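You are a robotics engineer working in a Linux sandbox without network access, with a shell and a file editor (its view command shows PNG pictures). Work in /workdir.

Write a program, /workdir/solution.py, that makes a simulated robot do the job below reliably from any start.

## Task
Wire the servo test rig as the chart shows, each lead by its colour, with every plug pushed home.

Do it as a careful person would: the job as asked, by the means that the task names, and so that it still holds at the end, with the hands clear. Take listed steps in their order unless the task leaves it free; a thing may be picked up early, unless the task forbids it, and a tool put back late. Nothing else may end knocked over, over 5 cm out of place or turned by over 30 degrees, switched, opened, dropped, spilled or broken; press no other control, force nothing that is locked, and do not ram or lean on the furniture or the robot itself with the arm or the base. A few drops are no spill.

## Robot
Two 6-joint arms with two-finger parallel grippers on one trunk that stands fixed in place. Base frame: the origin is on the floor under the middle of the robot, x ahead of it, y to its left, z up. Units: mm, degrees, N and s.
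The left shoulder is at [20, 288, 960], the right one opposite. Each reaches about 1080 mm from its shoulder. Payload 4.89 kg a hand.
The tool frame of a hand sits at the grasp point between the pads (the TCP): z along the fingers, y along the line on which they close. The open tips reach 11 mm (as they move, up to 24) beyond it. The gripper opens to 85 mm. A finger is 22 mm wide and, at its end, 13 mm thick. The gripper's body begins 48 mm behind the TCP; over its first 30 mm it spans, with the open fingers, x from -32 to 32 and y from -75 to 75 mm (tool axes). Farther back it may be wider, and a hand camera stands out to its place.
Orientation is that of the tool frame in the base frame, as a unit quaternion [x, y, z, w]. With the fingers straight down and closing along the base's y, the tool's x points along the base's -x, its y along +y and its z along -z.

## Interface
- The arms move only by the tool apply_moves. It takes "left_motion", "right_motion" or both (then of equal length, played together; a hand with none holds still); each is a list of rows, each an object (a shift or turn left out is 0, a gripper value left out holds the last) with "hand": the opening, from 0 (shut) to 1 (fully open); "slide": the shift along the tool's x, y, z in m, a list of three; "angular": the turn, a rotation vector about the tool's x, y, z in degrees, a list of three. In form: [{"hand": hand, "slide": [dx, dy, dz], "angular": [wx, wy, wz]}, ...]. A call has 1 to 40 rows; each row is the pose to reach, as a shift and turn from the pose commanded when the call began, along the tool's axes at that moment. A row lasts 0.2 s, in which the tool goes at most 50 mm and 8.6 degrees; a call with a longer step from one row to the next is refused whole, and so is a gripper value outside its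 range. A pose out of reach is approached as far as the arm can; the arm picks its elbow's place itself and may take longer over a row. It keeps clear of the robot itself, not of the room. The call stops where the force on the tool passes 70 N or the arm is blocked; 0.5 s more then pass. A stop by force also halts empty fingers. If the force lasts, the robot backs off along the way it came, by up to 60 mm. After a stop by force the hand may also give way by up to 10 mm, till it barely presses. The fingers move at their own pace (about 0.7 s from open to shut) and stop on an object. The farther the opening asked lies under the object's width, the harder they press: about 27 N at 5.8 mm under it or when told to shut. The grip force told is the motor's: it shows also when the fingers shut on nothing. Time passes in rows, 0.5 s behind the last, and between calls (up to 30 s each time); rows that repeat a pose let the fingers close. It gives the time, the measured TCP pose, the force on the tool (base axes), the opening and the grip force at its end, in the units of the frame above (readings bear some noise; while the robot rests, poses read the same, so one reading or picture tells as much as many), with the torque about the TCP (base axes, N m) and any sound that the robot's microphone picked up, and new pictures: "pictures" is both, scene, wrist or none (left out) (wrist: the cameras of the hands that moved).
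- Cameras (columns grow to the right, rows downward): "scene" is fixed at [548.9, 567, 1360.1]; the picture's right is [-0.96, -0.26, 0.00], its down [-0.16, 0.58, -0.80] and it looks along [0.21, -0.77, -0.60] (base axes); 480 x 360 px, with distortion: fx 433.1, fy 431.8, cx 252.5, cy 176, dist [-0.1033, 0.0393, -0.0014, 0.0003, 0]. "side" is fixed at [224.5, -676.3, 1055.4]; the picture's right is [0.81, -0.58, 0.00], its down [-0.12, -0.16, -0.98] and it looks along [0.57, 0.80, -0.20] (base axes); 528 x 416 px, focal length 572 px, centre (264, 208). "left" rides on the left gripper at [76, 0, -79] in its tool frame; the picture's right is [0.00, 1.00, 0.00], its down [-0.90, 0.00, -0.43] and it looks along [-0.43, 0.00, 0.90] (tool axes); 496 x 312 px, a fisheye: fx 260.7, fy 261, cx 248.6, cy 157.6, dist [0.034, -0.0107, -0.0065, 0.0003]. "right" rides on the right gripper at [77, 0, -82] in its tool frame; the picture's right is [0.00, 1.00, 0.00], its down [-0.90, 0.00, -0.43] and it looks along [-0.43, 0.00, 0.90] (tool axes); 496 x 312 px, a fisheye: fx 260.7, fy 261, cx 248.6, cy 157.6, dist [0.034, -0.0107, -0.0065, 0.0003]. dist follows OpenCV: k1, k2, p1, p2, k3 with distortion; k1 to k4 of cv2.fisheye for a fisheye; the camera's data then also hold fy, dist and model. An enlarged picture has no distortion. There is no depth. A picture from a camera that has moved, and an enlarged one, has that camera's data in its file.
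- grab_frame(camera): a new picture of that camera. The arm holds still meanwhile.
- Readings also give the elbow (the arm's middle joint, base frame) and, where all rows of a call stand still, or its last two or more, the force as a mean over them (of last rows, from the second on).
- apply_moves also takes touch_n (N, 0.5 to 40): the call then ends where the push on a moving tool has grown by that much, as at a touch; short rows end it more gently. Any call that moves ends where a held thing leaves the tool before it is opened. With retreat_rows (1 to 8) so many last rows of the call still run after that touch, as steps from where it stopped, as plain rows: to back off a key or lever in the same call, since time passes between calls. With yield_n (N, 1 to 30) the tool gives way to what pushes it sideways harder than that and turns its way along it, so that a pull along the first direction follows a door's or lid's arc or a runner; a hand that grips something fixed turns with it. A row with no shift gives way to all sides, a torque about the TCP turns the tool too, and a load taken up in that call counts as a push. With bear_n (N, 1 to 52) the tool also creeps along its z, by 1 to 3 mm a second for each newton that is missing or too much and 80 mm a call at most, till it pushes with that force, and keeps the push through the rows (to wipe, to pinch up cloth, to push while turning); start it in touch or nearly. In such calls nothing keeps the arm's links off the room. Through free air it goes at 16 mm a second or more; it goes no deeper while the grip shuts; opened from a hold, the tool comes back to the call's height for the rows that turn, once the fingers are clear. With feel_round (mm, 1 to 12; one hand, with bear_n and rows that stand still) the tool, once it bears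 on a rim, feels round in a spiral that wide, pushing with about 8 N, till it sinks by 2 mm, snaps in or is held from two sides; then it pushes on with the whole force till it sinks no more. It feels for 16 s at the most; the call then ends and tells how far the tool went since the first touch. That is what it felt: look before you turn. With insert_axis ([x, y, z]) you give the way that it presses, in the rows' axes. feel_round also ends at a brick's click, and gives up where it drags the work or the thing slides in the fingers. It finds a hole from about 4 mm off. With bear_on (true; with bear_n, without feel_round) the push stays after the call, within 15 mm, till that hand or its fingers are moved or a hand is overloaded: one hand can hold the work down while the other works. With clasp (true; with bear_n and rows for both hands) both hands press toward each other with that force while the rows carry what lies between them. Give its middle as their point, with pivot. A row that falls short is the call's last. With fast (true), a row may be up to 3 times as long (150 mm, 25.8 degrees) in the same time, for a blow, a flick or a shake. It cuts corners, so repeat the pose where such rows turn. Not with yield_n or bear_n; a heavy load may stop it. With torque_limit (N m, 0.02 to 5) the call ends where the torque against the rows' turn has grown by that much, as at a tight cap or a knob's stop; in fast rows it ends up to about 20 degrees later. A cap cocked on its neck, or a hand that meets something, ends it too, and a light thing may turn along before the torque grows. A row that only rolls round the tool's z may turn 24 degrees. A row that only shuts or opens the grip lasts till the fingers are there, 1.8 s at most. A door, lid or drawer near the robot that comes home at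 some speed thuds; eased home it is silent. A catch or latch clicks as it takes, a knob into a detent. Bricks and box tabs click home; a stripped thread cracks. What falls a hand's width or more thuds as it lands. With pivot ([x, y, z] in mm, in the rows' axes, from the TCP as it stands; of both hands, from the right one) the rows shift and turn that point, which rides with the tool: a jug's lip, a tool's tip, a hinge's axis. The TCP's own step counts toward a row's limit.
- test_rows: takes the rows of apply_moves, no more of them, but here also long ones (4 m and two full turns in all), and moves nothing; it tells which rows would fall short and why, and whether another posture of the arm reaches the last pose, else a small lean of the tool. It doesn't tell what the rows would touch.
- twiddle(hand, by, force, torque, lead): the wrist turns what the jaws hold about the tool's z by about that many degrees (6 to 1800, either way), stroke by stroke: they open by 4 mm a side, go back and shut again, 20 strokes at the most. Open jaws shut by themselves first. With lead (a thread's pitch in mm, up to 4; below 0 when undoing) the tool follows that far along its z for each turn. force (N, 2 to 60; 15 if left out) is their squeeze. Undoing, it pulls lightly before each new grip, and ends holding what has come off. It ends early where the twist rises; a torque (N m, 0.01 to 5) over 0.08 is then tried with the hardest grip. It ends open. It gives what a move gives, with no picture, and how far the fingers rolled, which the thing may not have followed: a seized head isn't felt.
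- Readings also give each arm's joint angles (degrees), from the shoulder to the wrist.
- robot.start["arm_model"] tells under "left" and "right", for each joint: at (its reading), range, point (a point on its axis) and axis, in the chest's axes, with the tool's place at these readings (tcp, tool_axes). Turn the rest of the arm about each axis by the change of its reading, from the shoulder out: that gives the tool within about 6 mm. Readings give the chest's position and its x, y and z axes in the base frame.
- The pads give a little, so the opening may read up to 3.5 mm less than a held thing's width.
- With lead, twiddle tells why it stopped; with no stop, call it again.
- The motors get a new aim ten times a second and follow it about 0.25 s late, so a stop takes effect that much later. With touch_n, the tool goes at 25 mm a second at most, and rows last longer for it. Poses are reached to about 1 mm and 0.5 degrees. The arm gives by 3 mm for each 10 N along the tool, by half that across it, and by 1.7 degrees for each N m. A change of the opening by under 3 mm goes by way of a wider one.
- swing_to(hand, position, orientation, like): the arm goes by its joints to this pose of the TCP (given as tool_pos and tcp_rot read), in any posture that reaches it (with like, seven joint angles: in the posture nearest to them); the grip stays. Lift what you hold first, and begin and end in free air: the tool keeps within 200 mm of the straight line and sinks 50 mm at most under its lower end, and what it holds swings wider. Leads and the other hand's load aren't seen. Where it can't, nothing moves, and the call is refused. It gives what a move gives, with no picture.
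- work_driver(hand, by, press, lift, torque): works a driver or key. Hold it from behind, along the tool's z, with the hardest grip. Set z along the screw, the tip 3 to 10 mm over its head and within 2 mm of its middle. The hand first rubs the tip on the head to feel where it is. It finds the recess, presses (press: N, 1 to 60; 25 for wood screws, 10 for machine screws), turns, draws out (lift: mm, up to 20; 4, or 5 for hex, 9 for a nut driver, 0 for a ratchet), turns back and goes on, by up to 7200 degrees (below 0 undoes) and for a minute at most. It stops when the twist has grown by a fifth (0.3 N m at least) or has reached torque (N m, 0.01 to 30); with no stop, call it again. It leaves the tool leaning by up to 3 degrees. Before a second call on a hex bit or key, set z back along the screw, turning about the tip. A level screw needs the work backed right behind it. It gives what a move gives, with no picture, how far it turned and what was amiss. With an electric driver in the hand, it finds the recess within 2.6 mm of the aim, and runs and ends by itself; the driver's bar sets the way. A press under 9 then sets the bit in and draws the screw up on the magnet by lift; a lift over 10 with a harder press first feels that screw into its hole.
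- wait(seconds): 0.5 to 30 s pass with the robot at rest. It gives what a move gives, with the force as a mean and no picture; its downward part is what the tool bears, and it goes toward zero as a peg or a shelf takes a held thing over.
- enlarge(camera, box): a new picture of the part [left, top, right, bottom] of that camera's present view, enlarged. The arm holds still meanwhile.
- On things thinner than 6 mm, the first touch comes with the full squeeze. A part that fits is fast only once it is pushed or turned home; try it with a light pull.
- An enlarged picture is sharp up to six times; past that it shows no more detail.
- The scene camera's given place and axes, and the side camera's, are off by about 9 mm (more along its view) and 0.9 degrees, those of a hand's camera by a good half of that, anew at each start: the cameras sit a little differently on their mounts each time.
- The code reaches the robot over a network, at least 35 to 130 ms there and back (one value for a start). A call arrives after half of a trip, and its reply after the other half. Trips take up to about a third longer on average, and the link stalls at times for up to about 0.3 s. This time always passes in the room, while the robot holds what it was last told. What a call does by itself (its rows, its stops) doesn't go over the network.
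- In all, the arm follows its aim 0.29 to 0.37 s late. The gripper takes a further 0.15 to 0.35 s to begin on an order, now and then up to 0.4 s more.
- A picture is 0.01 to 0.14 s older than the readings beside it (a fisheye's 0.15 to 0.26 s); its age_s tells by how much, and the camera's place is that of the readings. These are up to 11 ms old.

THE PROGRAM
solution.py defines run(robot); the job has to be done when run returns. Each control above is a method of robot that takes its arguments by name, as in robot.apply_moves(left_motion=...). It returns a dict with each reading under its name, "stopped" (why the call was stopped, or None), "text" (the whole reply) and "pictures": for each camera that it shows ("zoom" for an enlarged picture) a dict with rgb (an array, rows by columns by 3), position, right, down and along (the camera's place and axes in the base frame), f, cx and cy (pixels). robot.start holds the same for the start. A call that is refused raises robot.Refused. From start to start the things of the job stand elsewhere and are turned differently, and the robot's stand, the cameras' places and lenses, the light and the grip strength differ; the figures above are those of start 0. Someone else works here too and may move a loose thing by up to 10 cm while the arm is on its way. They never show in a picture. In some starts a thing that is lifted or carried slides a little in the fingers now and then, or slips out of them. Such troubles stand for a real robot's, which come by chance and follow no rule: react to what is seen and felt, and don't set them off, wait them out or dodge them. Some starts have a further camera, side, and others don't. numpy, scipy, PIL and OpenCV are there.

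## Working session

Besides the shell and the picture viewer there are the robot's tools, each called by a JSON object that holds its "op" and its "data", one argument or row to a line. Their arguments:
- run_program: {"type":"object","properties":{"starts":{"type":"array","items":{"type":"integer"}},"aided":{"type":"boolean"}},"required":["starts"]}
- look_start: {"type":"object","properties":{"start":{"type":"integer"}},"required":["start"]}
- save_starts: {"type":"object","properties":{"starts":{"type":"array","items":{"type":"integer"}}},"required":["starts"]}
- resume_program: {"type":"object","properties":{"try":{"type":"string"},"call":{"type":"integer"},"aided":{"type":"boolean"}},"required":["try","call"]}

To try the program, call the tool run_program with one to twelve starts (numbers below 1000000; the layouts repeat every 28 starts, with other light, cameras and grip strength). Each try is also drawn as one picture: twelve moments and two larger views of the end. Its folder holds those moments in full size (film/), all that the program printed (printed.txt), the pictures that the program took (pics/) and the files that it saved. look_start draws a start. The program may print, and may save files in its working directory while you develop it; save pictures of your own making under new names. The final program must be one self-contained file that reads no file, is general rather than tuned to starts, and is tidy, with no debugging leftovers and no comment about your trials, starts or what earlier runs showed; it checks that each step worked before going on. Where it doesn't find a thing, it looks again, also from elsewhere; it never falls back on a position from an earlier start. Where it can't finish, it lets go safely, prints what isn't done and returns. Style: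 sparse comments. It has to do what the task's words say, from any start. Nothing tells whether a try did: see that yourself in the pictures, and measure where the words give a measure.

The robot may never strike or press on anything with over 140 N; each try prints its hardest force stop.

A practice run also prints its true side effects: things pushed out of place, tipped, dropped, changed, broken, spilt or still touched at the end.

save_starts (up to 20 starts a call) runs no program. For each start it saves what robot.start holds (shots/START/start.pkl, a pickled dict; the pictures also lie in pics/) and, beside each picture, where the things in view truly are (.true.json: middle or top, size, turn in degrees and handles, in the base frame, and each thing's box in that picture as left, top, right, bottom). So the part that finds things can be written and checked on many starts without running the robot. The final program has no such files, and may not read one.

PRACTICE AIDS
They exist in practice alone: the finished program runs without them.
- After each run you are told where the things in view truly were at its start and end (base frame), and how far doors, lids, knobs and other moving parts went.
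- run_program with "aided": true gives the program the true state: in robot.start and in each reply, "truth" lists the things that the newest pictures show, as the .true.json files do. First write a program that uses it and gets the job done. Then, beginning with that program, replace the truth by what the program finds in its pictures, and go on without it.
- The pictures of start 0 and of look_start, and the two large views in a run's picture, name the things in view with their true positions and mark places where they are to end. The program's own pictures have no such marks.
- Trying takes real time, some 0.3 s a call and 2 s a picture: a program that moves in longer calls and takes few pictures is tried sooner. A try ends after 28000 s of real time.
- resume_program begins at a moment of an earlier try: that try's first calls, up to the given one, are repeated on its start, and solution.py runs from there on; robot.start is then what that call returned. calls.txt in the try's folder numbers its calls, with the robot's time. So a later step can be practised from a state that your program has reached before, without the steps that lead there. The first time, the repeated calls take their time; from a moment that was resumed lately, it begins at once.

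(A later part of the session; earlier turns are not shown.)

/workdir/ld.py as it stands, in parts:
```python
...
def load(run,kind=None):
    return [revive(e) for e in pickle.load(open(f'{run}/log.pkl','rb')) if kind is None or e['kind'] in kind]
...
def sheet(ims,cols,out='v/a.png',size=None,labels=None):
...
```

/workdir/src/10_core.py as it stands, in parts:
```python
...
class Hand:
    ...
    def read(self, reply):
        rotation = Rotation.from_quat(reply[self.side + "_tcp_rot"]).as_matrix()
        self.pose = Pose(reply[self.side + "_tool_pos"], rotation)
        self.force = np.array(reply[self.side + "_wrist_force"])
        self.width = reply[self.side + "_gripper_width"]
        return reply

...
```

{"op": "run_program", "data": {
  "starts": [11,18,27,10,1,2,3,4,5,6,14,17],
  "aided": true
}}

```text
start 11: the program ran to its end; ended at 492 s after 302 calls; force stops 0; side effects: none; picture: runs/017_start11/film.png
truly, at the start (base frame, mm): white rig lead middle [636.0, 149.0, 745.0]; white rig plug middle [720.0, 197.0, 748.0], turned -81.0 degrees; white rig plug middle [731.0, 130.0, 748.0], turned -81.0 degrees; red rig lead middle [747.0, 194.0, 745.0]; red rig plug middle [841.0, 168.0, 748.0], turned -126.0 degrees; red rig plug middle [802.0, 113.0, 748.0], turned -126.0 degrees; yellow rig lead middle [720.0, -52.0, 745.0]; yellow rig plug middle [814.0, -19.0, 748.0], turned -91.0 degrees; yellow rig plug middle [813.0, -87.0, 748.0], turned -91.0 degrees; blue rig lead middle [664.0, -215.0, 745.0]; blue rig plug middle [740.0, -151.0, 748.0], turned -70.0 degrees; blue rig plug middle [763.0, -215.0, 748.0], turned -70.0 degrees; clear fan cover middle [743.0, -390.0, 753.0], turned 0.0 degrees; white cover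 spacer middle [898.0, -325.0, 758.0], turned 180.0 degrees; white cover spacer middle [898.0, -375.0, 758.0], turned 180.0 degrees
truly, at the end (base frame, mm): white rig lead middle [765.0, 136.0, 760.0]; white rig plug middle [851.0, 212.0, 772.0], turned -90.0 degrees; white rig plug middle [851.0, 77.0, 772.0], turned -90.0 degrees; red rig lead middle [765.0, 108.0, 759.0]; red rig plug middle [851.0, 143.0, 772.0], turned -90.0 degrees; red rig plug middle [851.0, 40.0, 772.0], turned -91.0 degrees; yellow rig lead middle [761.0, -65.0, 758.0]; yellow rig plug middle [853.0, -38.0, 772.0], turned -90.0 degrees; yellow rig plug middle [852.0, -91.0, 772.0], turned -90.0 degrees; blue rig lead middle [761.0, -155.0, 758.0]; blue rig plug middle [852.0, -129.0, 772.0], turned -90.0 degrees; blue rig plug middle [852.0, -181.0, 772.0], turned -90.0 degrees; clear fan cover middle [743.0, -390.0, 753.0], turned 0.0 degrees
home 8 setbacks 0 t 492

start 18: the program ran to its end; ended at 566 s after 336 calls; force stops 0; side effects: none; picture: runs/017_start18/film.png
truly, at the start (base frame, mm): white rig lead middle [640.0, 205.0, 745.0]; white rig plug middle [737.0, 200.0, 748.0], turned -114.0 degrees; white rig plug middle [710.0, 138.0, 748.0], turned -114.0 degrees; red rig lead middle [733.0, 89.0, 745.0]; red rig plug middle [815.0, 148.0, 748.0], turned -79.0 degrees; red rig plug middle [827.0, 81.0, 748.0], turned -79.0 degrees; yellow rig lead middle [740.0, -44.0, 748.0]; yellow rig plug middle [834.0, -16.0, 748.0], turned -95.0 degrees; yellow rig plug middle [829.0, -84.0, 748.0], turned -95.0 degrees; blue rig lead middle [631.0, -117.0, 745.0]; blue rig plug middle [721.0, -76.0, 748.0], turned -86.0 degrees; blue rig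 plug middle [727.0, -144.0, 748.0], turned -86.0 degrees; clear fan cover middle [743.0, -390.0, 753.0], turned 0.0 degrees; white cover spacer middle [898.0, -325.0, 758.0], turned 180.0 degrees; white cover spacer middle [898.0, -375.0, 758.0], turned 180.0 degrees; white cover spacer middle [898.0, -425.0, 758.0], turned 180.0 degrees
truly, at the end (base frame, mm): white rig lead middle [764.0, 144.0, 759.0]; white rig plug middle [851.0, 211.0, 772.0], turned -90.0 degrees; white rig plug middle [851.0, 77.0, 772.0], turned -90.0 degrees; red rig lead middle [762.0, 84.0, 758.0]; red rig plug middle [851.0, 143.0, 772.0], turned -90.0 degrees; red rig plug middle [851.0, 40.0, 772.0], turned -90.0 degrees; yellow rig lead middle [760.0, -67.0, 759.0]; yellow rig plug middle [853.0, -38.0, 772.0], turned -90.0 degrees; yellow rig plug middle [852.0, -92.0, 772.0], turned -90.0 degrees; blue rig lead middle [763.0, -170.0, 758.0]; blue rig plug middle [852.0, -130.0, 772.0], turned -90.0 degrees; blue rig plug middle [852.0, -181.0, 772.0], turned -90.0 degrees; clear fan cover middle [743.0, -390.0, 753.0], turned 0.0 degrees
home 8 setbacks 2 t 566

start 27: the program ran to its end; ended at 2102 s after 1126 calls; force stops 0; side effects: none; picture: runs/017_start27/film.png
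truly, at the start (base frame, mm): white rig lead middle [698.0, 215.0, 745.0]; white rig plug middle [791.0, 243.0, 748.0], turned -94.0 degrees; white rig plug middle [787.0, 176.0, 748.0], turned -94.0 degrees; red rig lead middle [724.0, -5.0, 745.0]; red rig plug middle [786.0, 34.0, 748.0], turned -53.0 degrees; red rig plug middle [827.0, -20.0, 748.0], turned -53.0 degrees; yellow rig lead middle [661.0, -56.0, 745.0]; yellow rig plug middle [758.0, -39.0, 748.0], turned -100.0 degrees; yellow rig plug middle [746.0, -105.0, 748.0], turned -100.0 degrees; blue rig lead middle [723.0, -152.0, 745.0]; blue rig plug middle [816.0, -119.0, 748.0], turned -90.0 degrees; blue rig plug middle [816.0, -187.0, 748.0], turned -90.0 degrees; clear fan cover middle [743.0, -390.0, 753.0], turned 0.0 degrees
truly, at the end (base frame, mm): white rig lead middle [765.0, 140.0, 759.0]; white rig plug middle [851.0, 211.0, 772.0], turned -90.0 degrees; white rig plug middle [851.0, 78.0, 772.0], turned -90.0 degrees; red rig lead middle [772.0, 121.0, 758.0]; red rig plug middle [851.0, 143.0, 772.0], turned -90.0 degrees; red rig plug middle [851.0, 40.0, 772.0], turned -90.0 degrees; yellow rig lead middle [739.0, -183.0, 752.0]; yellow rig plug middle [611.0, -199.0, 748.0], turned 39.0 degrees; yellow rig plug middle [852.0, -91.0, 772.0], turned -90.0 degrees; blue rig lead middle [761.0, -155.0, 758.0]; blue rig plug middle [852.0, -129.0, 772.0], turned -90.0 degrees; blue rig plug middle [852.0, -181.0, 772.0], turned -90.0 degrees; clear fan cover middle [743.0, -390.0, 753.0], turned 0.0 degrees
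home 7 setbacks 34 t 2102

start 10: the program ran to its end; ended at 530 s after 306 calls; force stops 0; side effects: none; picture: runs/017_start10/film.png
truly, at the start (base frame, mm): white rig lead middle [642.0, 163.0, 745.0]; white rig plug middle [732.0, 201.0, 748.0], turned -87.0 degrees; white rig plug middle [735.0, 133.0, 748.0], turned -87.0 degrees; red rig lead middle [732.0, 58.0, 746.0]; red rig plug middle [827.0, 83.0, 748.0], turned -96.0 degrees; red rig plug middle [817.0, 15.0, 748.0], turned -94.0 degrees; yellow rig lead middle [738.0, -17.0, 745.0]; yellow rig plug middle [836.0, -32.0, 748.0], turned -119.0 degrees; yellow rig plug middle [803.0, -91.0, 748.0], turned -119.0 degrees; blue rig lead middle [594.0, -84.0, 743.0]; blue rig plug middle [692.0, -68.0, 748.0], turned -101.0 degrees; blue rig plug middle [679.0, -135.0, 748.0], turned -101.0 degrees; clear fan cover middle [743.0, -390.0, 753.0], turned 0.0 degrees
truly, at the end (base frame, mm): white rig lead middle [765.0, 148.0, 759.0]; white rig plug middle [851.0, 212.0, 772.0], turned -90.0 degrees; white rig plug middle [851.0, 78.0, 772.0], turned -90.0 degrees; red rig lead middle [762.0, 91.0, 757.0]; red rig plug middle [851.0, 143.0, 772.0], turned -91.0 degrees; red rig plug middle [851.0, 40.0, 772.0], turned -90.0 degrees; yellow rig lead middle [761.0, -65.0, 758.0]; yellow rig plug middle [853.0, -38.0, 772.0], turned -90.0 degrees; yellow rig plug middle [853.0, -91.0, 772.0], turned -90.0 degrees; blue rig lead middle [761.0, -162.0, 757.0]; blue rig plug middle [852.0, -129.0, 772.0], turned -90.0 degrees; blue rig plug middle [852.0, -181.0, 772.0], turned -90.0 degrees; clear fan cover middle [743.0, -390.0, 753.0], turned 0.0 degrees
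home 8 setbacks 1 t 530

start 1: the program ran to its end; ended at 543 s after 314 calls; force stops 0; side effects: none; picture: runs/017_start1/film.png
truly, at the start (base frame, mm): white rig lead middle [703.0, 169.0, 745.0]; white rig plug middle [800.0, 178.0, 748.0], turned -106.0 degrees; white rig plug middle [782.0, 112.0, 748.0], turned -106.0 degrees; red rig lead middle [704.0, -48.0, 745.0]; red rig plug middle [775.0, 18.0, 748.0], turned -67.0 degrees; red rig plug middle [802.0, -44.0, 748.0], turned -67.0 degrees; yellow rig lead middle [650.0, -133.0, 745.0]; yellow rig plug middle [742.0, -96.0, 748.0], turned -87.0 degrees; yellow rig plug middle [744.0, -163.0, 748.0], turned -88.0 degrees; blue rig lead middle [734.0, -251.0, 745.0]; blue rig plug middle [822.0, -205.0, 748.0], turned -83.0 degrees; blue rig plug middle [831.0, -273.0, 748.0], turned -83.0 degrees; clear fan cover middle [743.0, -440.0, 753.0], turned 0.0 degrees; white cover spacer middle [898.0, -375.0, 758.0], turned 180.0 degrees; white cover spacer middle [898.0, -425.0, 758.0], turned 180.0 degrees; white cover spacer middle [898.0, -475.0, 758.0], turned 180.0 degrees
truly, at the end (base frame, mm): white rig lead middle [764.0, 95.0, 759.0]; white rig plug middle [851.0, 161.0, 772.0], turned -90.0 degrees; white rig plug middle [851.0, 27.0, 772.0], turned -90.0 degrees; red rig lead middle [762.0, 41.0, 757.0]; red rig plug middle [851.0, 93.0, 772.0], turned -90.0 degrees; red rig plug middle [851.0, -10.0, 772.0], turned -90.0 degrees; yellow rig lead middle [761.0, -114.0, 758.0]; yellow rig plug middle [852.0, -88.0, 772.0], turned -90.0 degrees; yellow rig plug middle [852.0, -141.0, 772.0], turned -90.0 degrees; blue rig lead middle [761.0, -205.0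, 758.0]; blue rig plug middle [852.0, -179.0, 772.0], turned -90.0 degrees; blue rig plug middle [852.0, -231.0, 772.0], turned -90.0 degrees; clear fan cover middle [743.0, -440.0, 753.0], turned 0.0 degrees
home 8 setbacks 3 t 543

start 2: the program ran to its end; ended at 481 s after 270 calls; force stops 0; side effects: none; picture: runs/017_start2/film.png
truly, at the start (base frame, mm): white rig lead middle [667.0, 224.0, 745.0]; white rig plug middle [764.0, 219.0, 748.0], turned -113.0 degrees; white rig plug middle [737.0, 156.0, 748.0], turned -114.0 degrees; red rig lead middle [675.0, 60.0, 745.0]; red rig plug middle [769.0, 84.0, 748.0], turned -96.0 degrees; red rig plug middle [762.0, 17.0, 748.0], turned -96.0 degrees; yellow rig lead middle [683.0, -83.0, 745.0]; yellow rig plug middle [768.0, -33.0, 748.0], turned -80.0 degrees; yellow rig plug middle [780.0, -100.0, 748.0], turned -80.0 degrees; blue rig lead middle [638.0, -178.0, 745.0]; blue rig plug middle [729.0, -139.0, 748.0], turned -87.0 degrees; blue rig plug middle [733.0, -207.0, 748.0], turned -87.0 degrees
truly, at the end (base frame, mm): white rig lead middle [764.0, 144.0, 759.0]; white rig plug middle [851.0, 211.0, 772.0], turned -90.0 degrees; white rig plug middle [851.0, 77.0, 772.0], turned -90.0 degrees; red rig lead middle [762.0, 92.0, 757.0]; red rig plug middle [851.0, 143.0, 772.0], turned -90.0 degrees; red rig plug middle [851.0, 40.0, 771.0], turned -90.0 degrees; yellow rig lead middle [761.0, -64.0, 758.0]; yellow rig plug middle [852.0, -38.0, 772.0], turned -90.0 degrees; yellow rig plug middle [852.0, -91.0, 772.0], turned -90.0 degrees; blue rig lead middle [761.0, -155.0, 758.0]; blue rig plug middle [852.0, -129.0, 772.0], turned -90.0 degrees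; blue rig plug middle [852.0, -181.0, 772.0], turned -90.0 degrees; clear fan cover middle [743.0, -390.0, 753.0], turned 0.0 degrees
home 8 setbacks 0 t 481

start 3: the program ran to its end; ended at 489 s after 283 calls; force stops 0; side effects: none; picture: runs/017_start3/film.png
truly, at the start (base frame, mm): white rig lead middle [717.0, 245.0, 744.0]; white rig plug middle [810.0, 216.0, 748.0], turned -128.0 degrees; white rig plug middle [768.0, 163.0, 748.0], turned -128.0 degrees; red rig lead middle [685.0, 125.0, 745.0]; red rig plug middle [779.0, 102.0, 748.0], turned -124.0 degrees; red rig plug middle [741.0, 46.0, 748.0], turned -124.0 degrees; yellow rig lead middle [676.0, -39.0, 745.0]; yellow rig plug middle [772.0, -16.0, 748.0], turned -97.0 degrees; yellow rig plug middle [764.0, -84.0, 748.0], turned -97.0 degrees; blue rig lead middle [644.0, -191.0, 745.0]; blue rig plug middle [724.0, -132.0, 748.0], turned -74.0 degrees; blue rig plug middle [743.0, -198.0, 748.0], turned -74.0 degrees; clear fan cover middle [743.0, -390.0, 753.0], turned 0.0 degrees; white cover spacer middle [898.0, -375.0, 758.0], turned 180.0 degrees; white cover spacer middle [898.0, -325.0, 758.0], turned 180.0 degrees; white cover spacer middle [898.0, -425.0, 758.0], turned 180.0 degrees
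truly, at the end (base frame, mm): white rig lead middle [764.0, 145.0, 759.0]; white rig plug middle [851.0, 212.0, 772.0], turned -90.0 degrees; white rig plug middle [851.0, 78.0, 772.0], turned -90.0 degrees; red rig lead middle [762.0, 91.0, 757.0]; red rig plug middle [851.0, 143.0, 772.0], turned -90.0 degrees; red rig plug middle [851.0, 40.0, 772.0], turned -90.0 degrees; yellow rig lead middle [761.0, -65.0, 758.0]; yellow rig plug middle [852.0, -38.0, 772.0], turned -90.0 degrees; yellow rig plug middle [852.0, -91.0, 772.0], turned -90.0 degrees; blue rig lead middle [761.0, -154.0, 758.0]; blue rig plug middle [852.0, -129.0, 772.0], turned -90.0 degrees; blue rig plug middle [852.0, -181.0, 772.0], turned -90.0 degrees; clear fan cover middle [743.0, -390.0, 753.0], turned 0.0 degrees
home 8 setbacks 0 t 489

start 4: the program ran to its end; ended at 524 s after 305 calls; force stops 0; side effects: none; picture: runs/017_start4/film.png
truly, at the start (base frame, mm): white rig lead middle [659.0, 149.0, 745.0]; white rig plug middle [738.0, 205.0, 748.0], turned -76.0 degrees; white rig plug middle [755.0, 139.0, 748.0], turned -76.0 degrees; red rig lead middle [732.0, 77.0, 745.0]; red rig plug middle [828.0, 92.0, 748.0], turned -102.0 degrees; red rig plug middle [814.0, 25.0, 748.0], turned -102.0 degrees; yellow rig lead middle [690.0, -82.0, 745.0]; yellow rig plug middle [774.0, -30.0, 748.0], turned -78.0 degrees; yellow rig plug middle [788.0, -96.0, 748.0], turned -78.0 degrees; blue rig lead middle [715.0, -187.0, 745.0]; blue rig plug middle [814.0, -184.0, 748.0], turned -108.0 degrees; blue rig plug middle [793.0, -248.0, 748.0], turned -108.0 degrees; clear fan cover middle [743.0, -390.0, 753.0], turned 0.0 degrees; white cover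 spacer middle [898.0, -325.0, 758.0], turned 180.0 degrees; white cover spacer middle [898.0, -375.0, 758.0], turned 180.0 degrees
truly, at the end (base frame, mm): white rig lead middle [766.0, 142.0, 760.0]; white rig plug middle [851.0, 212.0, 772.0], turned -90.0 degrees; white rig plug middle [851.0, 77.0, 772.0], turned -90.0 degrees; red rig lead middle [762.0, 91.0, 758.0]; red rig plug middle [851.0, 143.0, 772.0], turned -90.0 degrees; red rig plug middle [851.0, 40.0, 772.0], turned -90.0 degrees; yellow rig lead middle [761.0, -66.0, 758.0]; yellow rig plug middle [852.0, -38.0, 772.0], turned -90.0 degrees; yellow rig plug middle [852.0, -91.0, 772.0], turned -90.0 degrees; blue rig lead middle [761.0, -155.0, 758.0]; blue rig plug middle [852.0, -129.0, 772.0], turned -90.0 degrees; blue rig plug middle [852.0, -182.0, 772.0], turned -90.0 degrees; clear fan cover middle [743.0, -390.0, 753.0], turned 0.0 degrees
home 8 setbacks 1 t 524

start 5: the program ran to its end; ended at 463 s after 265 calls; force stops 0; side effects: none; picture: runs/017_start5/film.png
truly, at the start (base frame, mm): white rig lead middle [645.0, 209.0, 745.0]; white rig plug middle [742.0, 213.0, 748.0], turned -109.0 degrees; white rig plug middle [721.0, 148.0, 748.0], turned -109.0 degrees; red rig lead middle [690.0, 97.0, 745.0]; red rig plug middle [787.0, 95.0, 748.0], turned -111.0 degrees; red rig plug middle [762.0, 32.0, 748.0], turned -111.0 degrees; yellow rig lead middle [734.0, -12.0, 745.0]; yellow rig plug middle [832.0, -18.0, 748.0], turned -114.0 degrees; yellow rig plug middle [805.0, -80.0, 748.0], turned -114.0 degrees; blue rig lead middle [605.0, -146.0, 744.0]; blue rig plug middle [704.0, -134.0, 748.0], turned -103.0 degrees; blue rig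 plug middle [688.0, -201.0, 748.0], turned -103.0 degrees; clear fan cover middle [743.0, -390.0, 753.0], turned 0.0 degrees
truly, at the end (base frame, mm): white rig lead middle [764.0, 144.0, 759.0]; white rig plug middle [851.0, 211.0, 772.0], turned -90.0 degrees; white rig plug middle [851.0, 77.0, 772.0], turned -90.0 degrees; red rig lead middle [762.0, 91.0, 757.0]; red rig plug middle [851.0, 143.0, 772.0], turned -90.0 degrees; red rig plug middle [851.0, 40.0, 772.0], turned -90.0 degrees; yellow rig lead middle [761.0, -66.0, 758.0]; yellow rig plug middle [853.0, -38.0, 772.0], turned -90.0 degrees; yellow rig plug middle [852.0, -91.0, 772.0], turned -90.0 degrees; blue rig lead middle [761.0, -155.0, 758.0]; blue rig plug middle [852.0, -129.0, 772.0], turned -90.0 degrees; blue rig plug middle [852.0, -181.0, 772.0], turned -90.0 degrees; clear fan cover middle [743.0, -390.0, 753.0], turned 0.0 degrees
home 8 setbacks 0 t 463

start 6: the program ran to its end; ended at 541 s after 311 calls; force stops 0; side effects: none; picture: runs/017_start6/film.png
truly, at the start (base frame, mm): white rig lead middle [626.0, 185.0, 745.0]; white rig plug middle [720.0, 210.0, 748.0], turned -96.0 degrees; white rig plug middle [713.0, 142.0, 748.0], turned -96.0 degrees; red rig lead middle [647.0, 59.0, 745.0]; red rig plug middle [741.0, 82.0, 748.0], turned -97.0 degrees; red rig plug middle [733.0, 14.0, 748.0], turned -97.0 degrees; yellow rig lead middle [726.0, -69.0, 745.0]; yellow rig plug middle [822.0, -44.0, 748.0], turned -96.0 degrees; yellow rig plug middle [815.0, -111.0, 748.0], turned -96.0 degrees; blue rig lead middle [674.0, -229.0, 745.0]; blue rig plug middle [745.0, -160.0, 748.0], turned -66.0 degrees; blue rig plug middle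 [773.0, -222.0, 748.0], turned -66.0 degrees; clear fan cover middle [743.0, -390.0, 753.0], turned 0.0 degrees
truly, at the end (base frame, mm): white rig lead middle [765.0, 152.0, 759.0]; white rig plug middle [851.0, 212.0, 772.0], turned -90.0 degrees; white rig plug middle [851.0, 77.0, 772.0], turned -90.0 degrees; red rig lead middle [762.0, 91.0, 757.0]; red rig plug middle [851.0, 143.0, 772.0], turned -90.0 degrees; red rig plug middle [851.0, 40.0, 772.0], turned -90.0 degrees; yellow rig lead middle [761.0, -64.0, 758.0]; yellow rig plug middle [853.0, -38.0, 772.0], turned -90.0 degrees; yellow rig plug middle [852.0, -91.0, 772.0], turned -90.0 degrees; blue rig lead middle [761.0, -154.0, 758.0]; blue rig plug middle [852.0, -129.0, 772.0], turned -90.0 degrees; blue rig plug middle [852.0, -181.0, 772.0], turned -90.0 degrees; clear fan cover middle [743.0, -390.0, 753.0], turned 0.0 degrees
home 8 setbacks 1 t 541

start 14: the program ran to its end; ended at 777 s after 460 calls; force stops 0; side effects: none; picture: runs/017_start14/film.png
truly, at the start (base frame, mm): white rig lead middle [727.0, 253.0, 745.0]; white rig plug middle [801.0, 315.0, 748.0], turned -70.0 degrees; white rig plug middle [824.0, 251.0, 748.0], turned -71.0 degrees; red rig lead middle [728.0, 142.0, 745.0]; red rig plug middle [801.0, 206.0, 748.0], turned -69.0 degrees; red rig plug middle [825.0, 142.0, 748.0], turned -69.0 degrees; yellow rig lead middle [686.0, 59.0, 745.0]; yellow rig plug middle [786.0, 58.0, 748.0], turned -110.0 degrees; yellow rig plug middle [762.0, -5.0, 748.0], turned -111.0 degrees; blue rig lead middle [698.0, -95.0, 745.0]; blue rig plug middle [797.0, -84.0, 748.0], turned -103.0 degrees; blue rig plug middle [781.0,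 -150.0, 748.0], turned -103.0 degrees; clear fan cover middle [743.0, -290.0, 753.0], turned 0.0 degrees
truly, at the end (base frame, mm): white rig lead middle [764.0, 245.0, 759.0]; white rig plug middle [851.0, 311.0, 772.0], turned -90.0 degrees; white rig plug middle [851.0, 178.0, 772.0], turned -90.0 degrees; red rig lead middle [762.0, 190.0, 758.0]; red rig plug middle [851.0, 243.0, 772.0], turned -90.0 degrees; red rig plug middle [851.0, 140.0, 772.0], turned -90.0 degrees; yellow rig lead middle [761.0, 36.0, 758.0]; yellow rig plug middle [853.0, 62.0, 772.0], turned -90.0 degrees; yellow rig plug middle [853.0, 9.0, 772.0], turned -90.0 degrees; blue rig lead middle [761.0, -54.0, 758.0]; blue rig plug middle [853.0, -29.0, 772.0], turned -90.0 degrees; blue rig plug middle [852.0, -81.0, 772.0], turned -90.0 degrees; clear fan cover middle [743.0, -290.0, 753.0], turned 0.0 degrees
home 8 setbacks 7 t 777

start 17: the program ran to its end; ended at 548 s after 301 calls; force stops 0; side effects: none; picture: runs/017_start17/film.png
truly, at the start (base frame, mm): white rig lead middle [702.0, 309.0, 745.0]; white rig plug middle [802.0, 301.0, 748.0], turned -109.0 degrees; white rig plug middle [771.0, 248.0, 748.0], turned -111.0 degrees; red rig lead middle [724.0, 189.0, 745.0]; red rig plug middle [820.0, 185.0, 748.0], turned -111.0 degrees; red rig plug middle [796.0, 122.0, 748.0], turned -113.0 degrees; yellow rig lead middle [672.0, 73.0, 745.0]; yellow rig plug middle [771.0, 71.0, 748.0], turned -112.0 degrees; yellow rig plug middle [745.0, 7.0, 748.0], turned -112.0 degrees; blue rig lead middle [729.0, -88.0, 745.0]; blue rig plug middle [816.0, -41.0, 748.0], turned -82.0 degrees; blue rig plug middle [826.0, -108.0, 748.0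], turned -82.0 degrees; clear fan cover middle [743.0, -290.0, 753.0], turned 0.0 degrees
truly, at the end (base frame, mm): white rig lead middle [764.0, 243.0, 760.0]; white rig plug middle [851.0, 311.0, 772.0], turned -90.0 degrees; white rig plug middle [851.0, 177.0, 772.0], turned -90.0 degrees; red rig lead middle [762.0, 191.0, 757.0]; red rig plug middle [851.0, 243.0, 772.0], turned -90.0 degrees; red rig plug middle [851.0, 140.0, 772.0], turned -90.0 degrees; yellow rig lead middle [761.0, 34.0, 758.0]; yellow rig plug middle [853.0, 62.0, 772.0], turned -90.0 degrees; yellow rig plug middle [853.0, 9.0, 772.0], turned -90.0 degrees; blue rig lead middle [761.0, -55.0, 758.0]; blue rig plug middle [852.0, -29.0, 772.0], turned -90.0 degrees; blue rig plug middle [852.0, -81.0, 772.0], turned -90.0 degrees; clear fan cover middle [743.0, -290.0, 753.0], turned 0.0 degrees
home 8 setbacks 1 t 548
```

```bash
cd /workdir && grep -vE "gap|slip|heard: snap|push_home|pick held" runs/017_start27/out.txt | cut -c1-170 | head -120
```

```text
RIG [862.8  20.1 772. ] -0.05 [-1.7  5.2  9.5 -0.4  0.   0.1] [ 6.4 -3.1 -2.1  0.  -0.2 -0. ] {0: 'white', 2: 'white', 1: 'red', 3: 'red', 5: 'yellow', 6: 'yellow', 7: 'b
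survey [42 t=72] b(-48,-137|0 s0.93) w(-71,224|-4 s0.89) b(-48,-206|-1 s0.86) w(-76,156|-2 s0.86) y(-117,-124|-9 s0.86 HEM cr nose) r(-34,-38|37 s0.85) r(-76,14|37 s0.81)
  examine [48 t=83] left w(-75,155|-3 s0.92) -> PAD true[0.6 0.2 0. ] yaw-0 tilt90
     pick [54 t=94] [-84.3 156.4  -1.5] F[-0.1 -0.3  0.4] w16.1  
survey [70 t=125] b(-47,-137|0 s0.96) w(-68,215|41 s0.93) r(-34,-38|37 s0.90) b(-48,-206|-1 s0.86) y(-117,-124|-9 s0.84 HEM cr nose) y(-106,-57|-9 s0.82 HEM cr) r(-77,14|
  examine [77 t=136] left w(-67,214|40 s0.91) -> JOYSTICK OUT true[-0.6 -0.3  0.2] yaw+0 tilt90
     pick [85 t=149] [-72.8 210.1  -2.6] F[0.1 0.4 0.1] w16.1  
survey [101 t=176] b(-47,-137|0 s0.91) y(-117,-124|-9 s0.88 HEM cr nose) r(-34,-38|37 s0.88) b(-48,-206|0 s0.86) r(-76,14|36 s0.81) y(-105,-57|-9 s0.78 HEM cr)
  examine [108 t=187] left r(-76,14|36 s0.93) -> SUPPLY OUT true[-0.6 -0.2  0. ] yaw+0 tilt90
     pick [116 t=200] [-82.7   9.   -2.9] F[-0.4  0.1  0.2] w16.4  
survey [129 t=228] b(-47,-138|0 s0.96) y(-105,-57|-9 s0.88) b(-48,-206|-1 s0.87) y(-117,-124|-9 s0.85 HEM cr nose) r(-61,0|-20 s0.78)
  examine [135 t=237] left r(-61,0|-19 s0.94) -> POWER true[-0.4 -1.   0.1] yaw-0 tilt90
     pick [143 t=250] [-68.5   3.5  -3.3] F[ 0.  -0.9  0.8] w16.3  
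survey [158 t=275] b(-47,-138|0 s0.97) y(-117,-124|-9 s0.89 HEM cr nose) y(-105,-57|-8 s0.88) b(-48,-206|-1 s0.85)
  examine [163 t=280] right b(-48,-206|0 s0.99) -> WRIST IN true[ 0.4 -0.9  0.3] yaw+1 tilt90
     pick [169 t=291] [ -56.2 -205.7   -2.2] F[-0.5  0.5  0.9] w16.0  
survey [184 t=316] b(-47,-138|0 s0.96) y(-105,-57|-9 s0.89) y(-117,-124|-10 s0.85 HEM cr nose)
  examine [191 t=325] right b(-47,-137|0 s0.99) -> ELBOW OUT true[-0.2 -1.2  0.6] yaw-0 tilt90
     pick [199 t=338] [ -57.1 -138.1   -1.8] F[-0.7  0.2 -0.4] w16.0  
survey [214 t=363] y(-117,-124|-9 s0.90 HEM cr nose) y(-105,-57|-9 s0.84)
  examine [221 t=373] right y(-106,-57|-9 s0.86) -> CH 2 true[ 0.6 -1.  -0.4] yaw-0 tilt90
     pick [229 t=386] [-114.7  -57.1   -2.5] F[-0.4 -0.5  0. ] w15.8  
Trying again: the yellow plug does not sit right in the fingers.
survey [241 t=412] y(-109,-55|-10 s0.84) y(-113,-126|-14 s0.79 HEM cr nose)
  examine [247 t=420] right y(-109,-56|-12 s0.84) -> CH 2 true[ 0.6 -0.7  0.2] yaw+0 tilt90
     pick [255 t=433] [-119.2  -54.2   -3. ] F[0.3 0.3 0.3] w16.2  
Trying again: the yellow plug does not sit right in the fingers.
survey [267 t=458] y(-112,-54|-12 s0.87) y(-106,-132|-24 s0.64 HEM cr nose)
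  examine [274 t=467] right y(-113,-54|-12 s0.88) -> CH 2 true[ 0.2 -0.3  0.1] yaw-0 tilt90
   plan_tow pinch [-138.7  -48.8  -24.1] -12 end [-158.5  -51.7  -24.1] -2
     tow [279 t=480] [-139.9  -49.6   -5.7] F[-0.4  0.3 -1. ] w6.7  
   tow True
survey [291 t=500] y(-130,-51|-3 s0.77) y(-106,-132|-22 s0.59 HEM cr nose)
  examine [297 t=509] right y(-130,-51|-2 s0.89) -> CH 2 true[-0.2 -0.6 -0. ] yaw-0 tilt90
     pick [305 t=521] [-139.4  -51.2   -1.6] F[ 0.2 -0.1  0.1] w15.9  
Trying again: the yellow plug does not sit right in the fingers.
survey [317 t=547] y(-133,-50|-3 s0.79) y(-106,-132|-23 s0.59 HEM cr nose)
  examine [323 t=555] right y(-133,-50|-3 s0.88) -> CH 2 true[ 0.1 -0.4 -0.1] yaw-2 tilt90
     pick [331 t=567] [-140.7  -50.1   -2.2] F[ 0.4 -0.3  0.2] w15.8  
Trying again: the yellow plug does not sit right in the fingers.
survey [343 t=594] y(-135,-49|-5 s0.79) y(-106,-132|-23 s0.61 HEM cr nose)
  examine [349 t=602] right y(-106,-132|-24 s0.68 HEM cr nose) -> ELBOW IN true[-0.2 -0.2  0.1] yaw+0 tilt90
   plan_tow pinch [-145.9 -117.6  -24.1] -12 end [-194.8 -106.9  -24.1] -15
     tow [354 t=613] [-146.2 -118.2   -3.4] F[0.  0.7 1.6] w15.2 stopped in row 10 (right hand): the force on the tool changed by as mu 
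     tow [355 t=615] [-146.3 -118.    -3. ] F[1.1 1.  3.1] w1.9  
   tow True
survey [365 t=634] y(-156,-116|-13 s0.85) y(-135,-49|-4 s0.83)
  examine [371 t=642] right y(-156,-115|-13 s0.86) -> ELBOW IN true[ 0.5 -0.7  0.4] yaw+0 tilt90
     pick [379 t=655] [-164.2 -113.8   -3.4] F[0.2 0.  0. ] w15.6  
survey [394 t=684] y(-99,-24|37 s0.83)
  examine [400 t=692] right y(-100,-24|36 s0.88) -> CH 2 true[ 0.1 -0.5  0.3] yaw+1 tilt90
   plan_tow pinch [-121.   -40.2  -24.3] 38 end [-140.1  -46.3  -24.3] 27
     tow [406 t=708] [-120.4  -40.6   -4.3] F[-0.9 -0.2  0.2] w6.9  
   tow True
survey [416 t=725] y(-114,-26|46 s0.82)
  examine [422 t=733] right y(-114,-26|45 s0.88) -> CH 2 true[-0.4 -0.6 -0. ] yaw-1 tilt90
     pick [430 t=746] [-121.9  -32.3   -2.2] F[ 0.6 -0.1  0.7] w16.2  
Trying again: the yellow plug does not sit right in the fingers.
survey [442 t=773] y(-116,-25|47 s0.79)
  examine [448 t=781] right y(-116,-25|46 s0.88) -> CH 2 true[-0.3  0.1  0.2] yaw+0 tilt90
     pick [455 t=794] [-122.1  -31.5   -2. ] F[0.  0.4 0.3] w16.4  
Trying again: the yellow plug does not sit right in the fingers.
survey [468 t=822] y(-116,-25|47 s0.85)
  examine [474 t=830] right y(-116,-25|47 s0.89) -> CH 2 true[-0.7 -0.5  0.1] yaw-0 tilt90
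   plan_tow pinch [-134.3  -44.3  -24.1] 47 end [-152.1  -53.4  -24.1] 37
     tow [479 t=842] [-134.2  -43.8   -5.5] F[0.9 1.  0.2] w6.7  
   tow True
survey [490 t=862] y(-129,-28|54 s0.78)
  examine [496 t=870] right y(-129,-28|53 s0.89) -> CH 2 true[ 0.   0.3 -0. ] yaw+0 tilt90
     pick [504 t=883] [-134.9  -34.7   -1.5] F[ 1.2 -0.4 -0.4] w16.3  
Trying again: the yellow plug does not sit right in the fingers.
survey [516 t=910] y(-131,-25|56 s0.81)
  examine [523 t=919] right y(-131,-25|55 s0.89) -> CH 2 true[-0.3 -0.1  0.1] yaw+1 tilt90
     pick [531 t=933] [-136.3  -32.2   -3.1] F[ 0.3 -0.2  0.2] w15.9  
Trying again: the yellow plug does not sit right in the fingers.
survey [544 t=962] y(-130,-24|55 s0.78)
  examine [550 t=970] right y(-130,-24|54 s0.89) -> CH 2 true[-0.7  0.4  0.1] yaw+0 tilt90
   plan_tow pinch [-145.4  -46.4  -24.1] 56 end [-161.6  -58.2  -24.1] 46
     tow [556 t=985] [-144.1  -46.9   -5.1] F[ 0.3 -0.2  0.1] w6.9  
   tow True
survey [566 t=1004] y(-141,-30|61 s0.81)
  examine [572 t=1012] right y(-141,-30|60 s0.92) -> CH 2 true[-0. -0.  0.] yaw+0 tilt90
     pick [578 t=1023] [-144.   -37.4   -1. ] F[0.3 0.3 0.9] w16.1  
Trying again: the yellow plug does not sit right in the fingers.
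survey [590 t=1051] y(-140,-29|60 s0.82)
  examine [597 t=1060] right y(-141,-29|60 s0.94) -> CH 2 true[-0.5  0.1 -0.3] yaw+1 tilt90
     pick [603 t=1072] [-144.   -37.1   -3. ] F[-0.4 -0.5  0.7] w15.9  
Trying again: the yellow plug does not sit right in the fingers.
survey [615 t=1100] y(-141,-28|61 s0.70)
  examine [621 t=1108] right y(-141,-28|60 s0.94) -> CH 2 true[-0.6  0.3 -0.2] yaw+0 tilt90
   plan_tow pinch [-154.   -51.9  -23.8] 62 end [-168.9  -65.3  -23.8] 52
     tow [628 t=1124] [-154.1  -53.1   -4.4] F[-0.1  0.3  0. ] w6.7  
   tow True
survey [639 t=1144] y(-151,-34|67 s0.65)
  examine [645 t=1152] right y(-152,-34|66 s0.91) -> CH 2 true[-0.4 -0.5 -0.3] yaw+1 tilt90
     pick [653 t=1166] [-157.2  -42.3   -2.5] F[-0.6  0.2 -0.8] w16.0  
Trying again: the yellow plug does not sit right in the fingers.
survey [666 t=1195] y(-154,-33|68 s0.83)
  examine [672 t=1204] right y(-154,-33|67 s0.91) -> CH 2 true[ 0.2  0.4 -0.3] yaw+1 tilt90
     pick [680 t=1218] [-157.4  -40.3   -0.7] F[0.6 0.6 0.4] w16.1  
Trying again: the yellow plug does not sit right in the fingers.
survey [693 t=1248] y(-155,-32|69 s0.84)
  examine [699 t=1256] right y(-155,-32|68 s0.90 cr) -> CH 2 true[-0.9  0.  -0.3] yaw+1 tilt90
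   plan_tow pinch [-165.1  -56.8  -23.8] 71 end [-171.7  -75.7  -23.8] 70
     tow [706 t=1271] [-165.2  -56.9   -4.5] F[-0.2 -0.2  0.3] w7.4  
   tow True
survey [716 t=1290] y(-161,-48|73 s0.79)
  examine [722 t=1298] right y(-162,-49|72 s0.85) -> CH 2 true[ 0.   0.  -0.4] yaw+2 tilt90
     pick [730 t=1312] [-164.9  -57.2   -1.7] F[ 0.8  0.3 -0.7] w16.0  
Trying again: the yellow plug does not sit right in the fingers.
survey [742 t=1342] y(-161,-50|74 s0.79)
  examine [748 t=1349] right y(-162,-51|73 s0.88 cr) -> CH 2 true[-0.  -0.5 -0.5] yaw+2 tilt90
     pick [754 t=1362] [-164.3  -59.9    1. ] F[ 0.  -0.3  1.5] w16.0  
Trying again: the yellow plug does not sit right in the fingers.
survey [766 t=1391] y(-161,-52|74 s0.72)
  examine [773 t=1400] right y(-161,-53|74 s0.79 cr) -> CH 2 true[-0.2  0.3 -0.7] yaw+1 tilt90
   plan_tow pinch [-168.3  -78.5  -23.3] 76 end [-179.5  -95.   -23.3] 65
     tow [779 t=1416] [-169.3  -80.    -5.2] F[0.8 0.5 0.1] w6.8  
   tow True
survey [789 t=1435] y(-168,-62|78 s0.83)
```

```bash
cd /workdir && grep -vE "gap|heard: snap|push_home" runs/017_start14/out.txt | cut -c1-170 | head -90; for r in 11 18 10 1 2 3 4 5 6 17; do echo "== $r"; grep -E "Trying|pop|FEEL|RAISED|stopped|check|heard: [^s]" runs/017_start$r/out.txt | cut -c1-160; done
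```

```text
RIG [862.4 119.8 771.6] -0.15 [-1.1 -0.3  1.3 -0.2  0.4  0. ] [ 4.4 -1.7  5.8 -0.5 -0.2  0.1] {0: 'white', 2: 'white', 1: 'red', 3: 'red', 5: 'yellow', 6: 'yellow', 7: 'b
survey [44 t=77] w(-37,131|18 s0.92 cr) w(-60,195|19 s0.89) y(-102,-124|-20 s0.85) b(-67,-202|-12 s0.82) r(-61,86|20 s0.82) y(-78,-60|-18 s0.80) b(-83,-269|-14 s0.77) r(-
  examine [49 t=82] right y(-79,-60|-20 s0.91) -> CH 2 true[1.5 0.  0.6] yaw+0 tilt90
     pick [56 t=95] [-87.1 -57.1  -3.6] F[0.2 0.  1.7] w15.9  
   pick held [-4.6 -0.  21.9] true[ 1.2 -0.8  0.4] yaw-0 tilt90
   slip [-0.5 -0.  -0. ] [ 0.   1.6 -0. ] fit 1.00 foreign 0.000 true[0.6 0.4 0.4] yaw+0 tilt90
survey [73 t=125] w(-38,131|18 s0.92 cr) w(-60,195|19 s0.91) y(-99,-125|-27 s0.85) r(-61,85|19 s0.83) b(-67,-202|-13 s0.83) b(-83,-269|-15 s0.82) r(-37,22|17 s0.75)
  examine [80 t=136] right y(-100,-126|-28 s0.90) -> ELBOW IN true[0.4 0.3 0.7] yaw+0 tilt90
     pick [88 t=148] [-106.4 -122.7   -1.7] F[-0.2  0.  -0.2] w15.8  
   pick held [-2.5 -0.  23.3] true[ 0.5 -0.   0.4] yaw+0 tilt90
   slip [ 1.  -0.1  0. ] [ 0.1  0.4 -0. ] fit 0.99 foreign 0.000 true[1.4 0.  0.6] yaw+0 tilt91
survey [105 t=178] w(-38,131|18 s0.93 cr) w(-60,195|19 s0.88) r(-61,85|20 s0.81) b(-67,-202|-13 s0.80) b(-83,-269|-14 s0.78) r(-37,22|17 s0.74)
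  examine [113 t=190] right b(-67,-202|-13 s0.93) -> ELBOW OUT true[ 1.1 -0.4  0.9] yaw+0 tilt90
     pick [121 t=202] [ -75.1 -199.4   -2.8] F[-0.8  0.6  0.3] w15.9  
   pick held [-3.5 -0.  22.4] true[ 1.3 -1.9  0.4] yaw+1 tilt90
   slip [ 0.2 -0.3  0. ] [-0.   0.4  0. ] fit 1.00 foreign 0.000 true[ 1.  -0.1  1.1] yaw+0 tilt91
survey [138 t=232] w(-37,131|18 s0.90 cr) w(-60,195|19 s0.90) b(-80,-267|-32 s0.82) r(-61,86|19 s0.80) r(-37,22|17 s0.75)
  examine [145 t=241] right b(-80,-267|-31 s0.93) -> WRIST IN true[0.8 0.6 0.9] yaw-1 tilt90
     pick [151 t=252] [ -89.8 -262.5   -1. ] F[-0.8 -0.5  0.7] w16.1  
   pick held [-4.9  0.  24.6] true[1.1 1.7 0.4] yaw+0 tilt90
   slip [ 0.1  0.1 -0. ] [ 0.1  1.3 -0.1] fit 1.00 foreign 0.000 true[0.5 0.1 0.1] yaw-1 tilt90
survey [167 t=281] w(-60,195|19 s0.91) w(-38,131|18 s0.89 cr) r(-61,86|20 s0.83) r(-37,22|17 s0.76)
  examine [173 t=287] left w(-38,131|18 s0.93 cr) -> PAD true[ 0.4 -0.3  0.5] yaw+0 tilt90
Trying again: the white plug is not clearly seen.
survey [180 t=303] w(-60,195|19 s0.93) w(-38,131|18 s0.93 cr) r(-61,86|20 s0.85) r(-37,22|17 s0.77)
  examine [187 t=312] left w(-60,195|18 s0.96) -> JOYSTICK OUT true[ 0.1 -0.2  0.5] yaw+1 tilt90
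     pick [194 t=325] [-69.  193.6  -1.5] F[0.5 0.  0. ] w16.0  
   pick held [-3.5 -0.  23.8] true[-0.  -0.9  0.4] yaw+0 tilt90
   slip [0.1 0.1 0. ] [ 0.1 -0.7 -0.1] fit 1.00 foreign 0.000 true[0.8 0.1 0.2] yaw+0 tilt90
survey [209 t=351] w(-37,132|10 s0.88) r(-61,86|19 s0.83) r(-37,22|17 s0.74)
  examine [217 t=361] left w(-37,133|10 s0.90) -> PAD true[0.5 0.2 0.5] yaw+1 tilt90
     pick [225 t=374] [-40.  132.2  -1.6] F[-0.6  0.  -0.9] w16.1  
   pick held [-4.2  0.  23.8] true[-5.6  0.4  0.4] yaw+1 tilt90
   slip [-5.3  0.3  0. ] [-0.  -2.8 -0. ] fit 1.00 foreign 0.000 true[-5.4  0.5  0.8] yaw-0 tilt90
Trying again: the white plug does not sit right in the fingers.
survey [237 t=401] w(-38,130|3 s0.94) r(-61,86|19 s0.83) r(-37,22|18 s0.77)
  examine [244 t=411] left w(-38,130|3 s0.90) -> PAD true[0.6 0.3 0.2] yaw+1 tilt90
   plan_tow pinch [-64.2 129.3 -23.8] 3 end [-84.2 128.2 -23.8] 3
     tow [250 t=426] [-64.1 128.6  -4.4] F[0.3 0.3 0. ] w6.9  
   tow True
survey [260 t=444] w(-52,128|-4 s0.86 cr) r(-61,85|19 s0.82) r(-37,22|19 s0.78)
  examine [267 t=454] left w(-52,128|-5 s0.86) -> PAD true[ 0.9 -0.1  0.5] yaw-0 tilt90
     pick [274 t=466] [-53.3 130.2  -1.2] F[-0.7  0.2 -0.2] w16.0  
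   pick held [-2.2 -0.  23.9] true[-5.5 -1.9  0.5] yaw-1 tilt90
   slip [-5.6 -0.  -0. ] [-0.  -1.8  0. ] fit 0.99 foreign 0.000 true[-5.7 -0.3  0.9] yaw+0 tilt89
Trying again: the white plug does not sit right in the fingers.
survey [286 t=493] w(-54,130|-5 s0.86) r(-61,86|20 s0.84) r(-37,22|20 s0.77)
  examine [294 t=504] left w(-55,130|-6 s0.88) -> PAD true[0.3 0.4 0.6] yaw-0 tilt90
   RAISED 20.146795847715907 [0.2 0.1 1. ]
Trying again: the fingers met something beside the white plug.
survey [309 t=529] w(-54,130|-5 s0.86) r(-61,85|20 s0.84) r(-37,22|17 s0.78)
  examine [316 t=538] left w(-55,130|-6 s0.85) -> PAD true[0.2 0.3 0.5] yaw-0 tilt90
   plan_tow pinch [-80.8 133.7 -24. ] -7 end [-100.7  136.   -24. ] -6
     tow [321 t=550] [-79.9 135.   -4.8] F[-0.3 -0.3  0. ] w6.9  
   tow True
survey [333 t=571] r(-61,86|19 s0.82) w(-69,128|-15 s0.79) r(-37,22|17 s0.74)
  examine [339 t=580] left w(-70,128|-17 s0.90) -> PAD true[ 0.7 -0.2  0.7] yaw+0 tilt90
     pick [347 t=593] [-78.7 132.4  -2.2] F[ 0.2 -0.2 -0.1] w16.2  
   pick held [-4.5 -0.  23.3] true[ 0.4 -1.5  0.4] yaw+0 tilt90
   slip [ 0.9 -0.1  0. ] [ 0.  -1.5 -0. ] fit 1.00 foreign 0.000 true[1.1 0.3 0.9] yaw+0 tilt90
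survey [362 t=621] r(-60,86|20 s0.83 HEM cr) r(-36,22|20 s0.80)
  examine [369 t=630] left r(-36,22|20 s0.96) -> POWER true[-0.6 -0.6  0.5] yaw+1 tilt90
     pick [377 t=643] [-45.3  19.9  -2.5] F[ 0.  -0.5  0. ] w16.3  
   pick held [-3.7  0.  22.8] true[-0.  -0.6  0.4] yaw+1 tilt90
   slip [ 0.3 -0.1  0. ] [ 0.   1.3 -0. ] fit 1.00 foreign 0.000 true[0.2 0.3 0.1] yaw+0 tilt90
survey [394 t=670] r(-61,86|14 s0.81 cr)
  examine [400 t=678] left r(-61,87|14 s0.93 HEM cr) -> SUPPLY OUT true[ 0.3 -0.   0.5] yaw-0 tilt90
   plan_tow pinch [-169.5   53.9  -24. ] 46 end [-140.7   34.1  -24. ] 32
     tow [405 t=689] [-169.6   53.5   -5.2] F[ 1.1  0.6 -0.3] w14.8 stopped in row 11 (left hand): the force on the tool changed by as muc 
     tow [406 t=691] [-169.6   53.5   -5.1] F[ 0.2 -1.   0. ] w2.9  
   tow True
survey [416 t=709] r(-47,100|24 s0.84)
  examine [422 t=717] left r(-47,100|25 s0.87) -> SUPPLY OUT true[-0.4 -0.3  0.5] yaw+1 tilt90
     pick [430 t=730] [-56.7  97.1  -2.2] F[-0.1  0.9  0.2] w16.1  
   pick held [-4.8 -0.  23.3] true[-0.5 -0.7  0.4] yaw+1 tilt90
   slip [0.8 0.2 0. ] [ 0.1  1.3 -0.1] fit 1.00 foreign 0.000 true[0.2 0.1 0.4] yaw-0 tilt90
END [460 t=777] [0, 1, 2, 3, 5, 6, 7, 8]
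== 11
== 18
     tow [259 t=432] [-196.6 -101.9   -1.4] F[-0.3  0.   0.6] w2.0 stopped in row 10 (right hand): the force on the tool changed by as mu 
     tow [280 t=468] [-189.6 -105.9   -5.7] F[-0.2 -0.6  1. ] w14.7 stopped in row 11 (right hand): the force on the tool changed by as mu 
== 10
== 1
Trying again: the white plug is not clearly seen.
Trying again: the white plug is not clearly seen.
== 2
== 3
== 4
== 5
== 6
     check [280 t=490] [-20.7  57.7  21.8] F[-0.4 -0.5  0.2] w15.8  
     check [281 t=492] [-19.9  57.6  22.1] F[-13.1   2.2   3. ] w15.8  
     check [295 t=512] [-21.1  57.6  22.3] F[-0.2 -0.4  0.8] w16.0  
     check [296 t=514] [-20.6  57.5  22.6] F[-15.4   2.3   3.5] w16.0  
== 17
```

```bash
cd /workdir && grep -E "slip" runs/017_start27/out.txt | cut -c1-170 | head -12; python3 -c "
exec(open('ld.py').read())
E=[e for e in load('runs/017_start27',['slip'])][5:9]
E+=[e for e in load('runs/017_start14',['pick']) if e['n'] in range(173,180) or e['n'] in range(217,226) or e['n'] in range(267,300)]
E+=[e for e in load('runs/017_start1',['pick'])][:4]
sheet([e['view'].rgb for e in E],4,size=(480,420),labels=[(e['kind'],e['n']) for e in E])
"; grep -B2 Trying runs/017_start1/out.txt | cut -c1-200
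```

```text
   slip [ 0.   0.3 -0. ] [-0.1 -1.   0. ] fit 1.00 foreign 0.000 true[-0.9 -0.2  0. ] yaw+0 tilt90
   slip [ 1.   0.3 -0. ] [-0.1 -1.8  0. ] fit 1.00 foreign 0.000 true[-0.3 -0.1  0.6] yaw-0 tilt90
   slip [1. 0. 0.] [-0.  1.  0.] fit 1.00 foreign 0.000 true[ 0.1 -0.1 -0.1] yaw+0 tilt90
   slip [1.5 0.3 0. ] [-0.1 -1.   0.1] fit 1.00 foreign 0.000 true[-0.3  0.4  0.3] yaw+0 tilt91
   slip [-0.   0.4  0. ] [-0.1  1.2  0. ] fit 0.97 foreign 0.000 true[ 0.1  0.3 -0.4] yaw+0 tilt90
   slip [0.8 0.5 0. ] [-0.   0.9 -0. ] fit 0.99 foreign 0.000 true[ 0.1 -0.1  0.2] yaw-0 tilt89
   slip [-0.2  0.5 -0. ] [-0.   1.6 -0. ] fit 0.97 foreign 0.062 true[ 0.6 -0.5  0.3] yaw+0 tilt90
   slip [0.6 0.3 0. ] [-0.   0.9  0. ] fit 0.98 foreign 0.094 true[ 0.1 -0.2  0.2] yaw+0 tilt91
   slip [0.3 0.2 0. ] [-0.   1.4  0. ] fit 0.97 foreign 0.100 true[ 0.5  0.4 -0.3] yaw-0 tilt90
   slip [0.3 0.4 0. ] [-0.   1.3 -0. ] fit 0.97 foreign 0.108 true[ 0.7 -0.4  0.5] yaw-0 tilt90
   slip [-0.1  0.2 -0. ] [ 0.   1.3 -0. ] fit 0.97 foreign 0.000 true[ 0.2 -0.   0.6] yaw+0 tilt90
   slip [-0.7  0.2 -0. ] [-0.1  2.1  0.1] fit 0.97 foreign 0.088 true[-0.6  0.4 -0.4] yaw+0 tilt89
survey [202 t=348] w(-62,208|-15 s0.94) w(-80,142|-14 s0.86 cr)
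  examine [208 t=356] left w(-80,142|-15 s0.83 cr) -> PAD true[-0.2 -0.8 -0.1] yaw-1 tilt90
Trying again: the white plug is not clearly seen.
--
survey [239 t=412] w(-80,141|-9 s0.88 cr)
  examine [245 t=420] left w(-79,141|-10 s0.81 cr) -> PAD true[-0.7 -0.6 -0.2] yaw+0 tilt90
Trying again: the white plug is not clearly seen.
```

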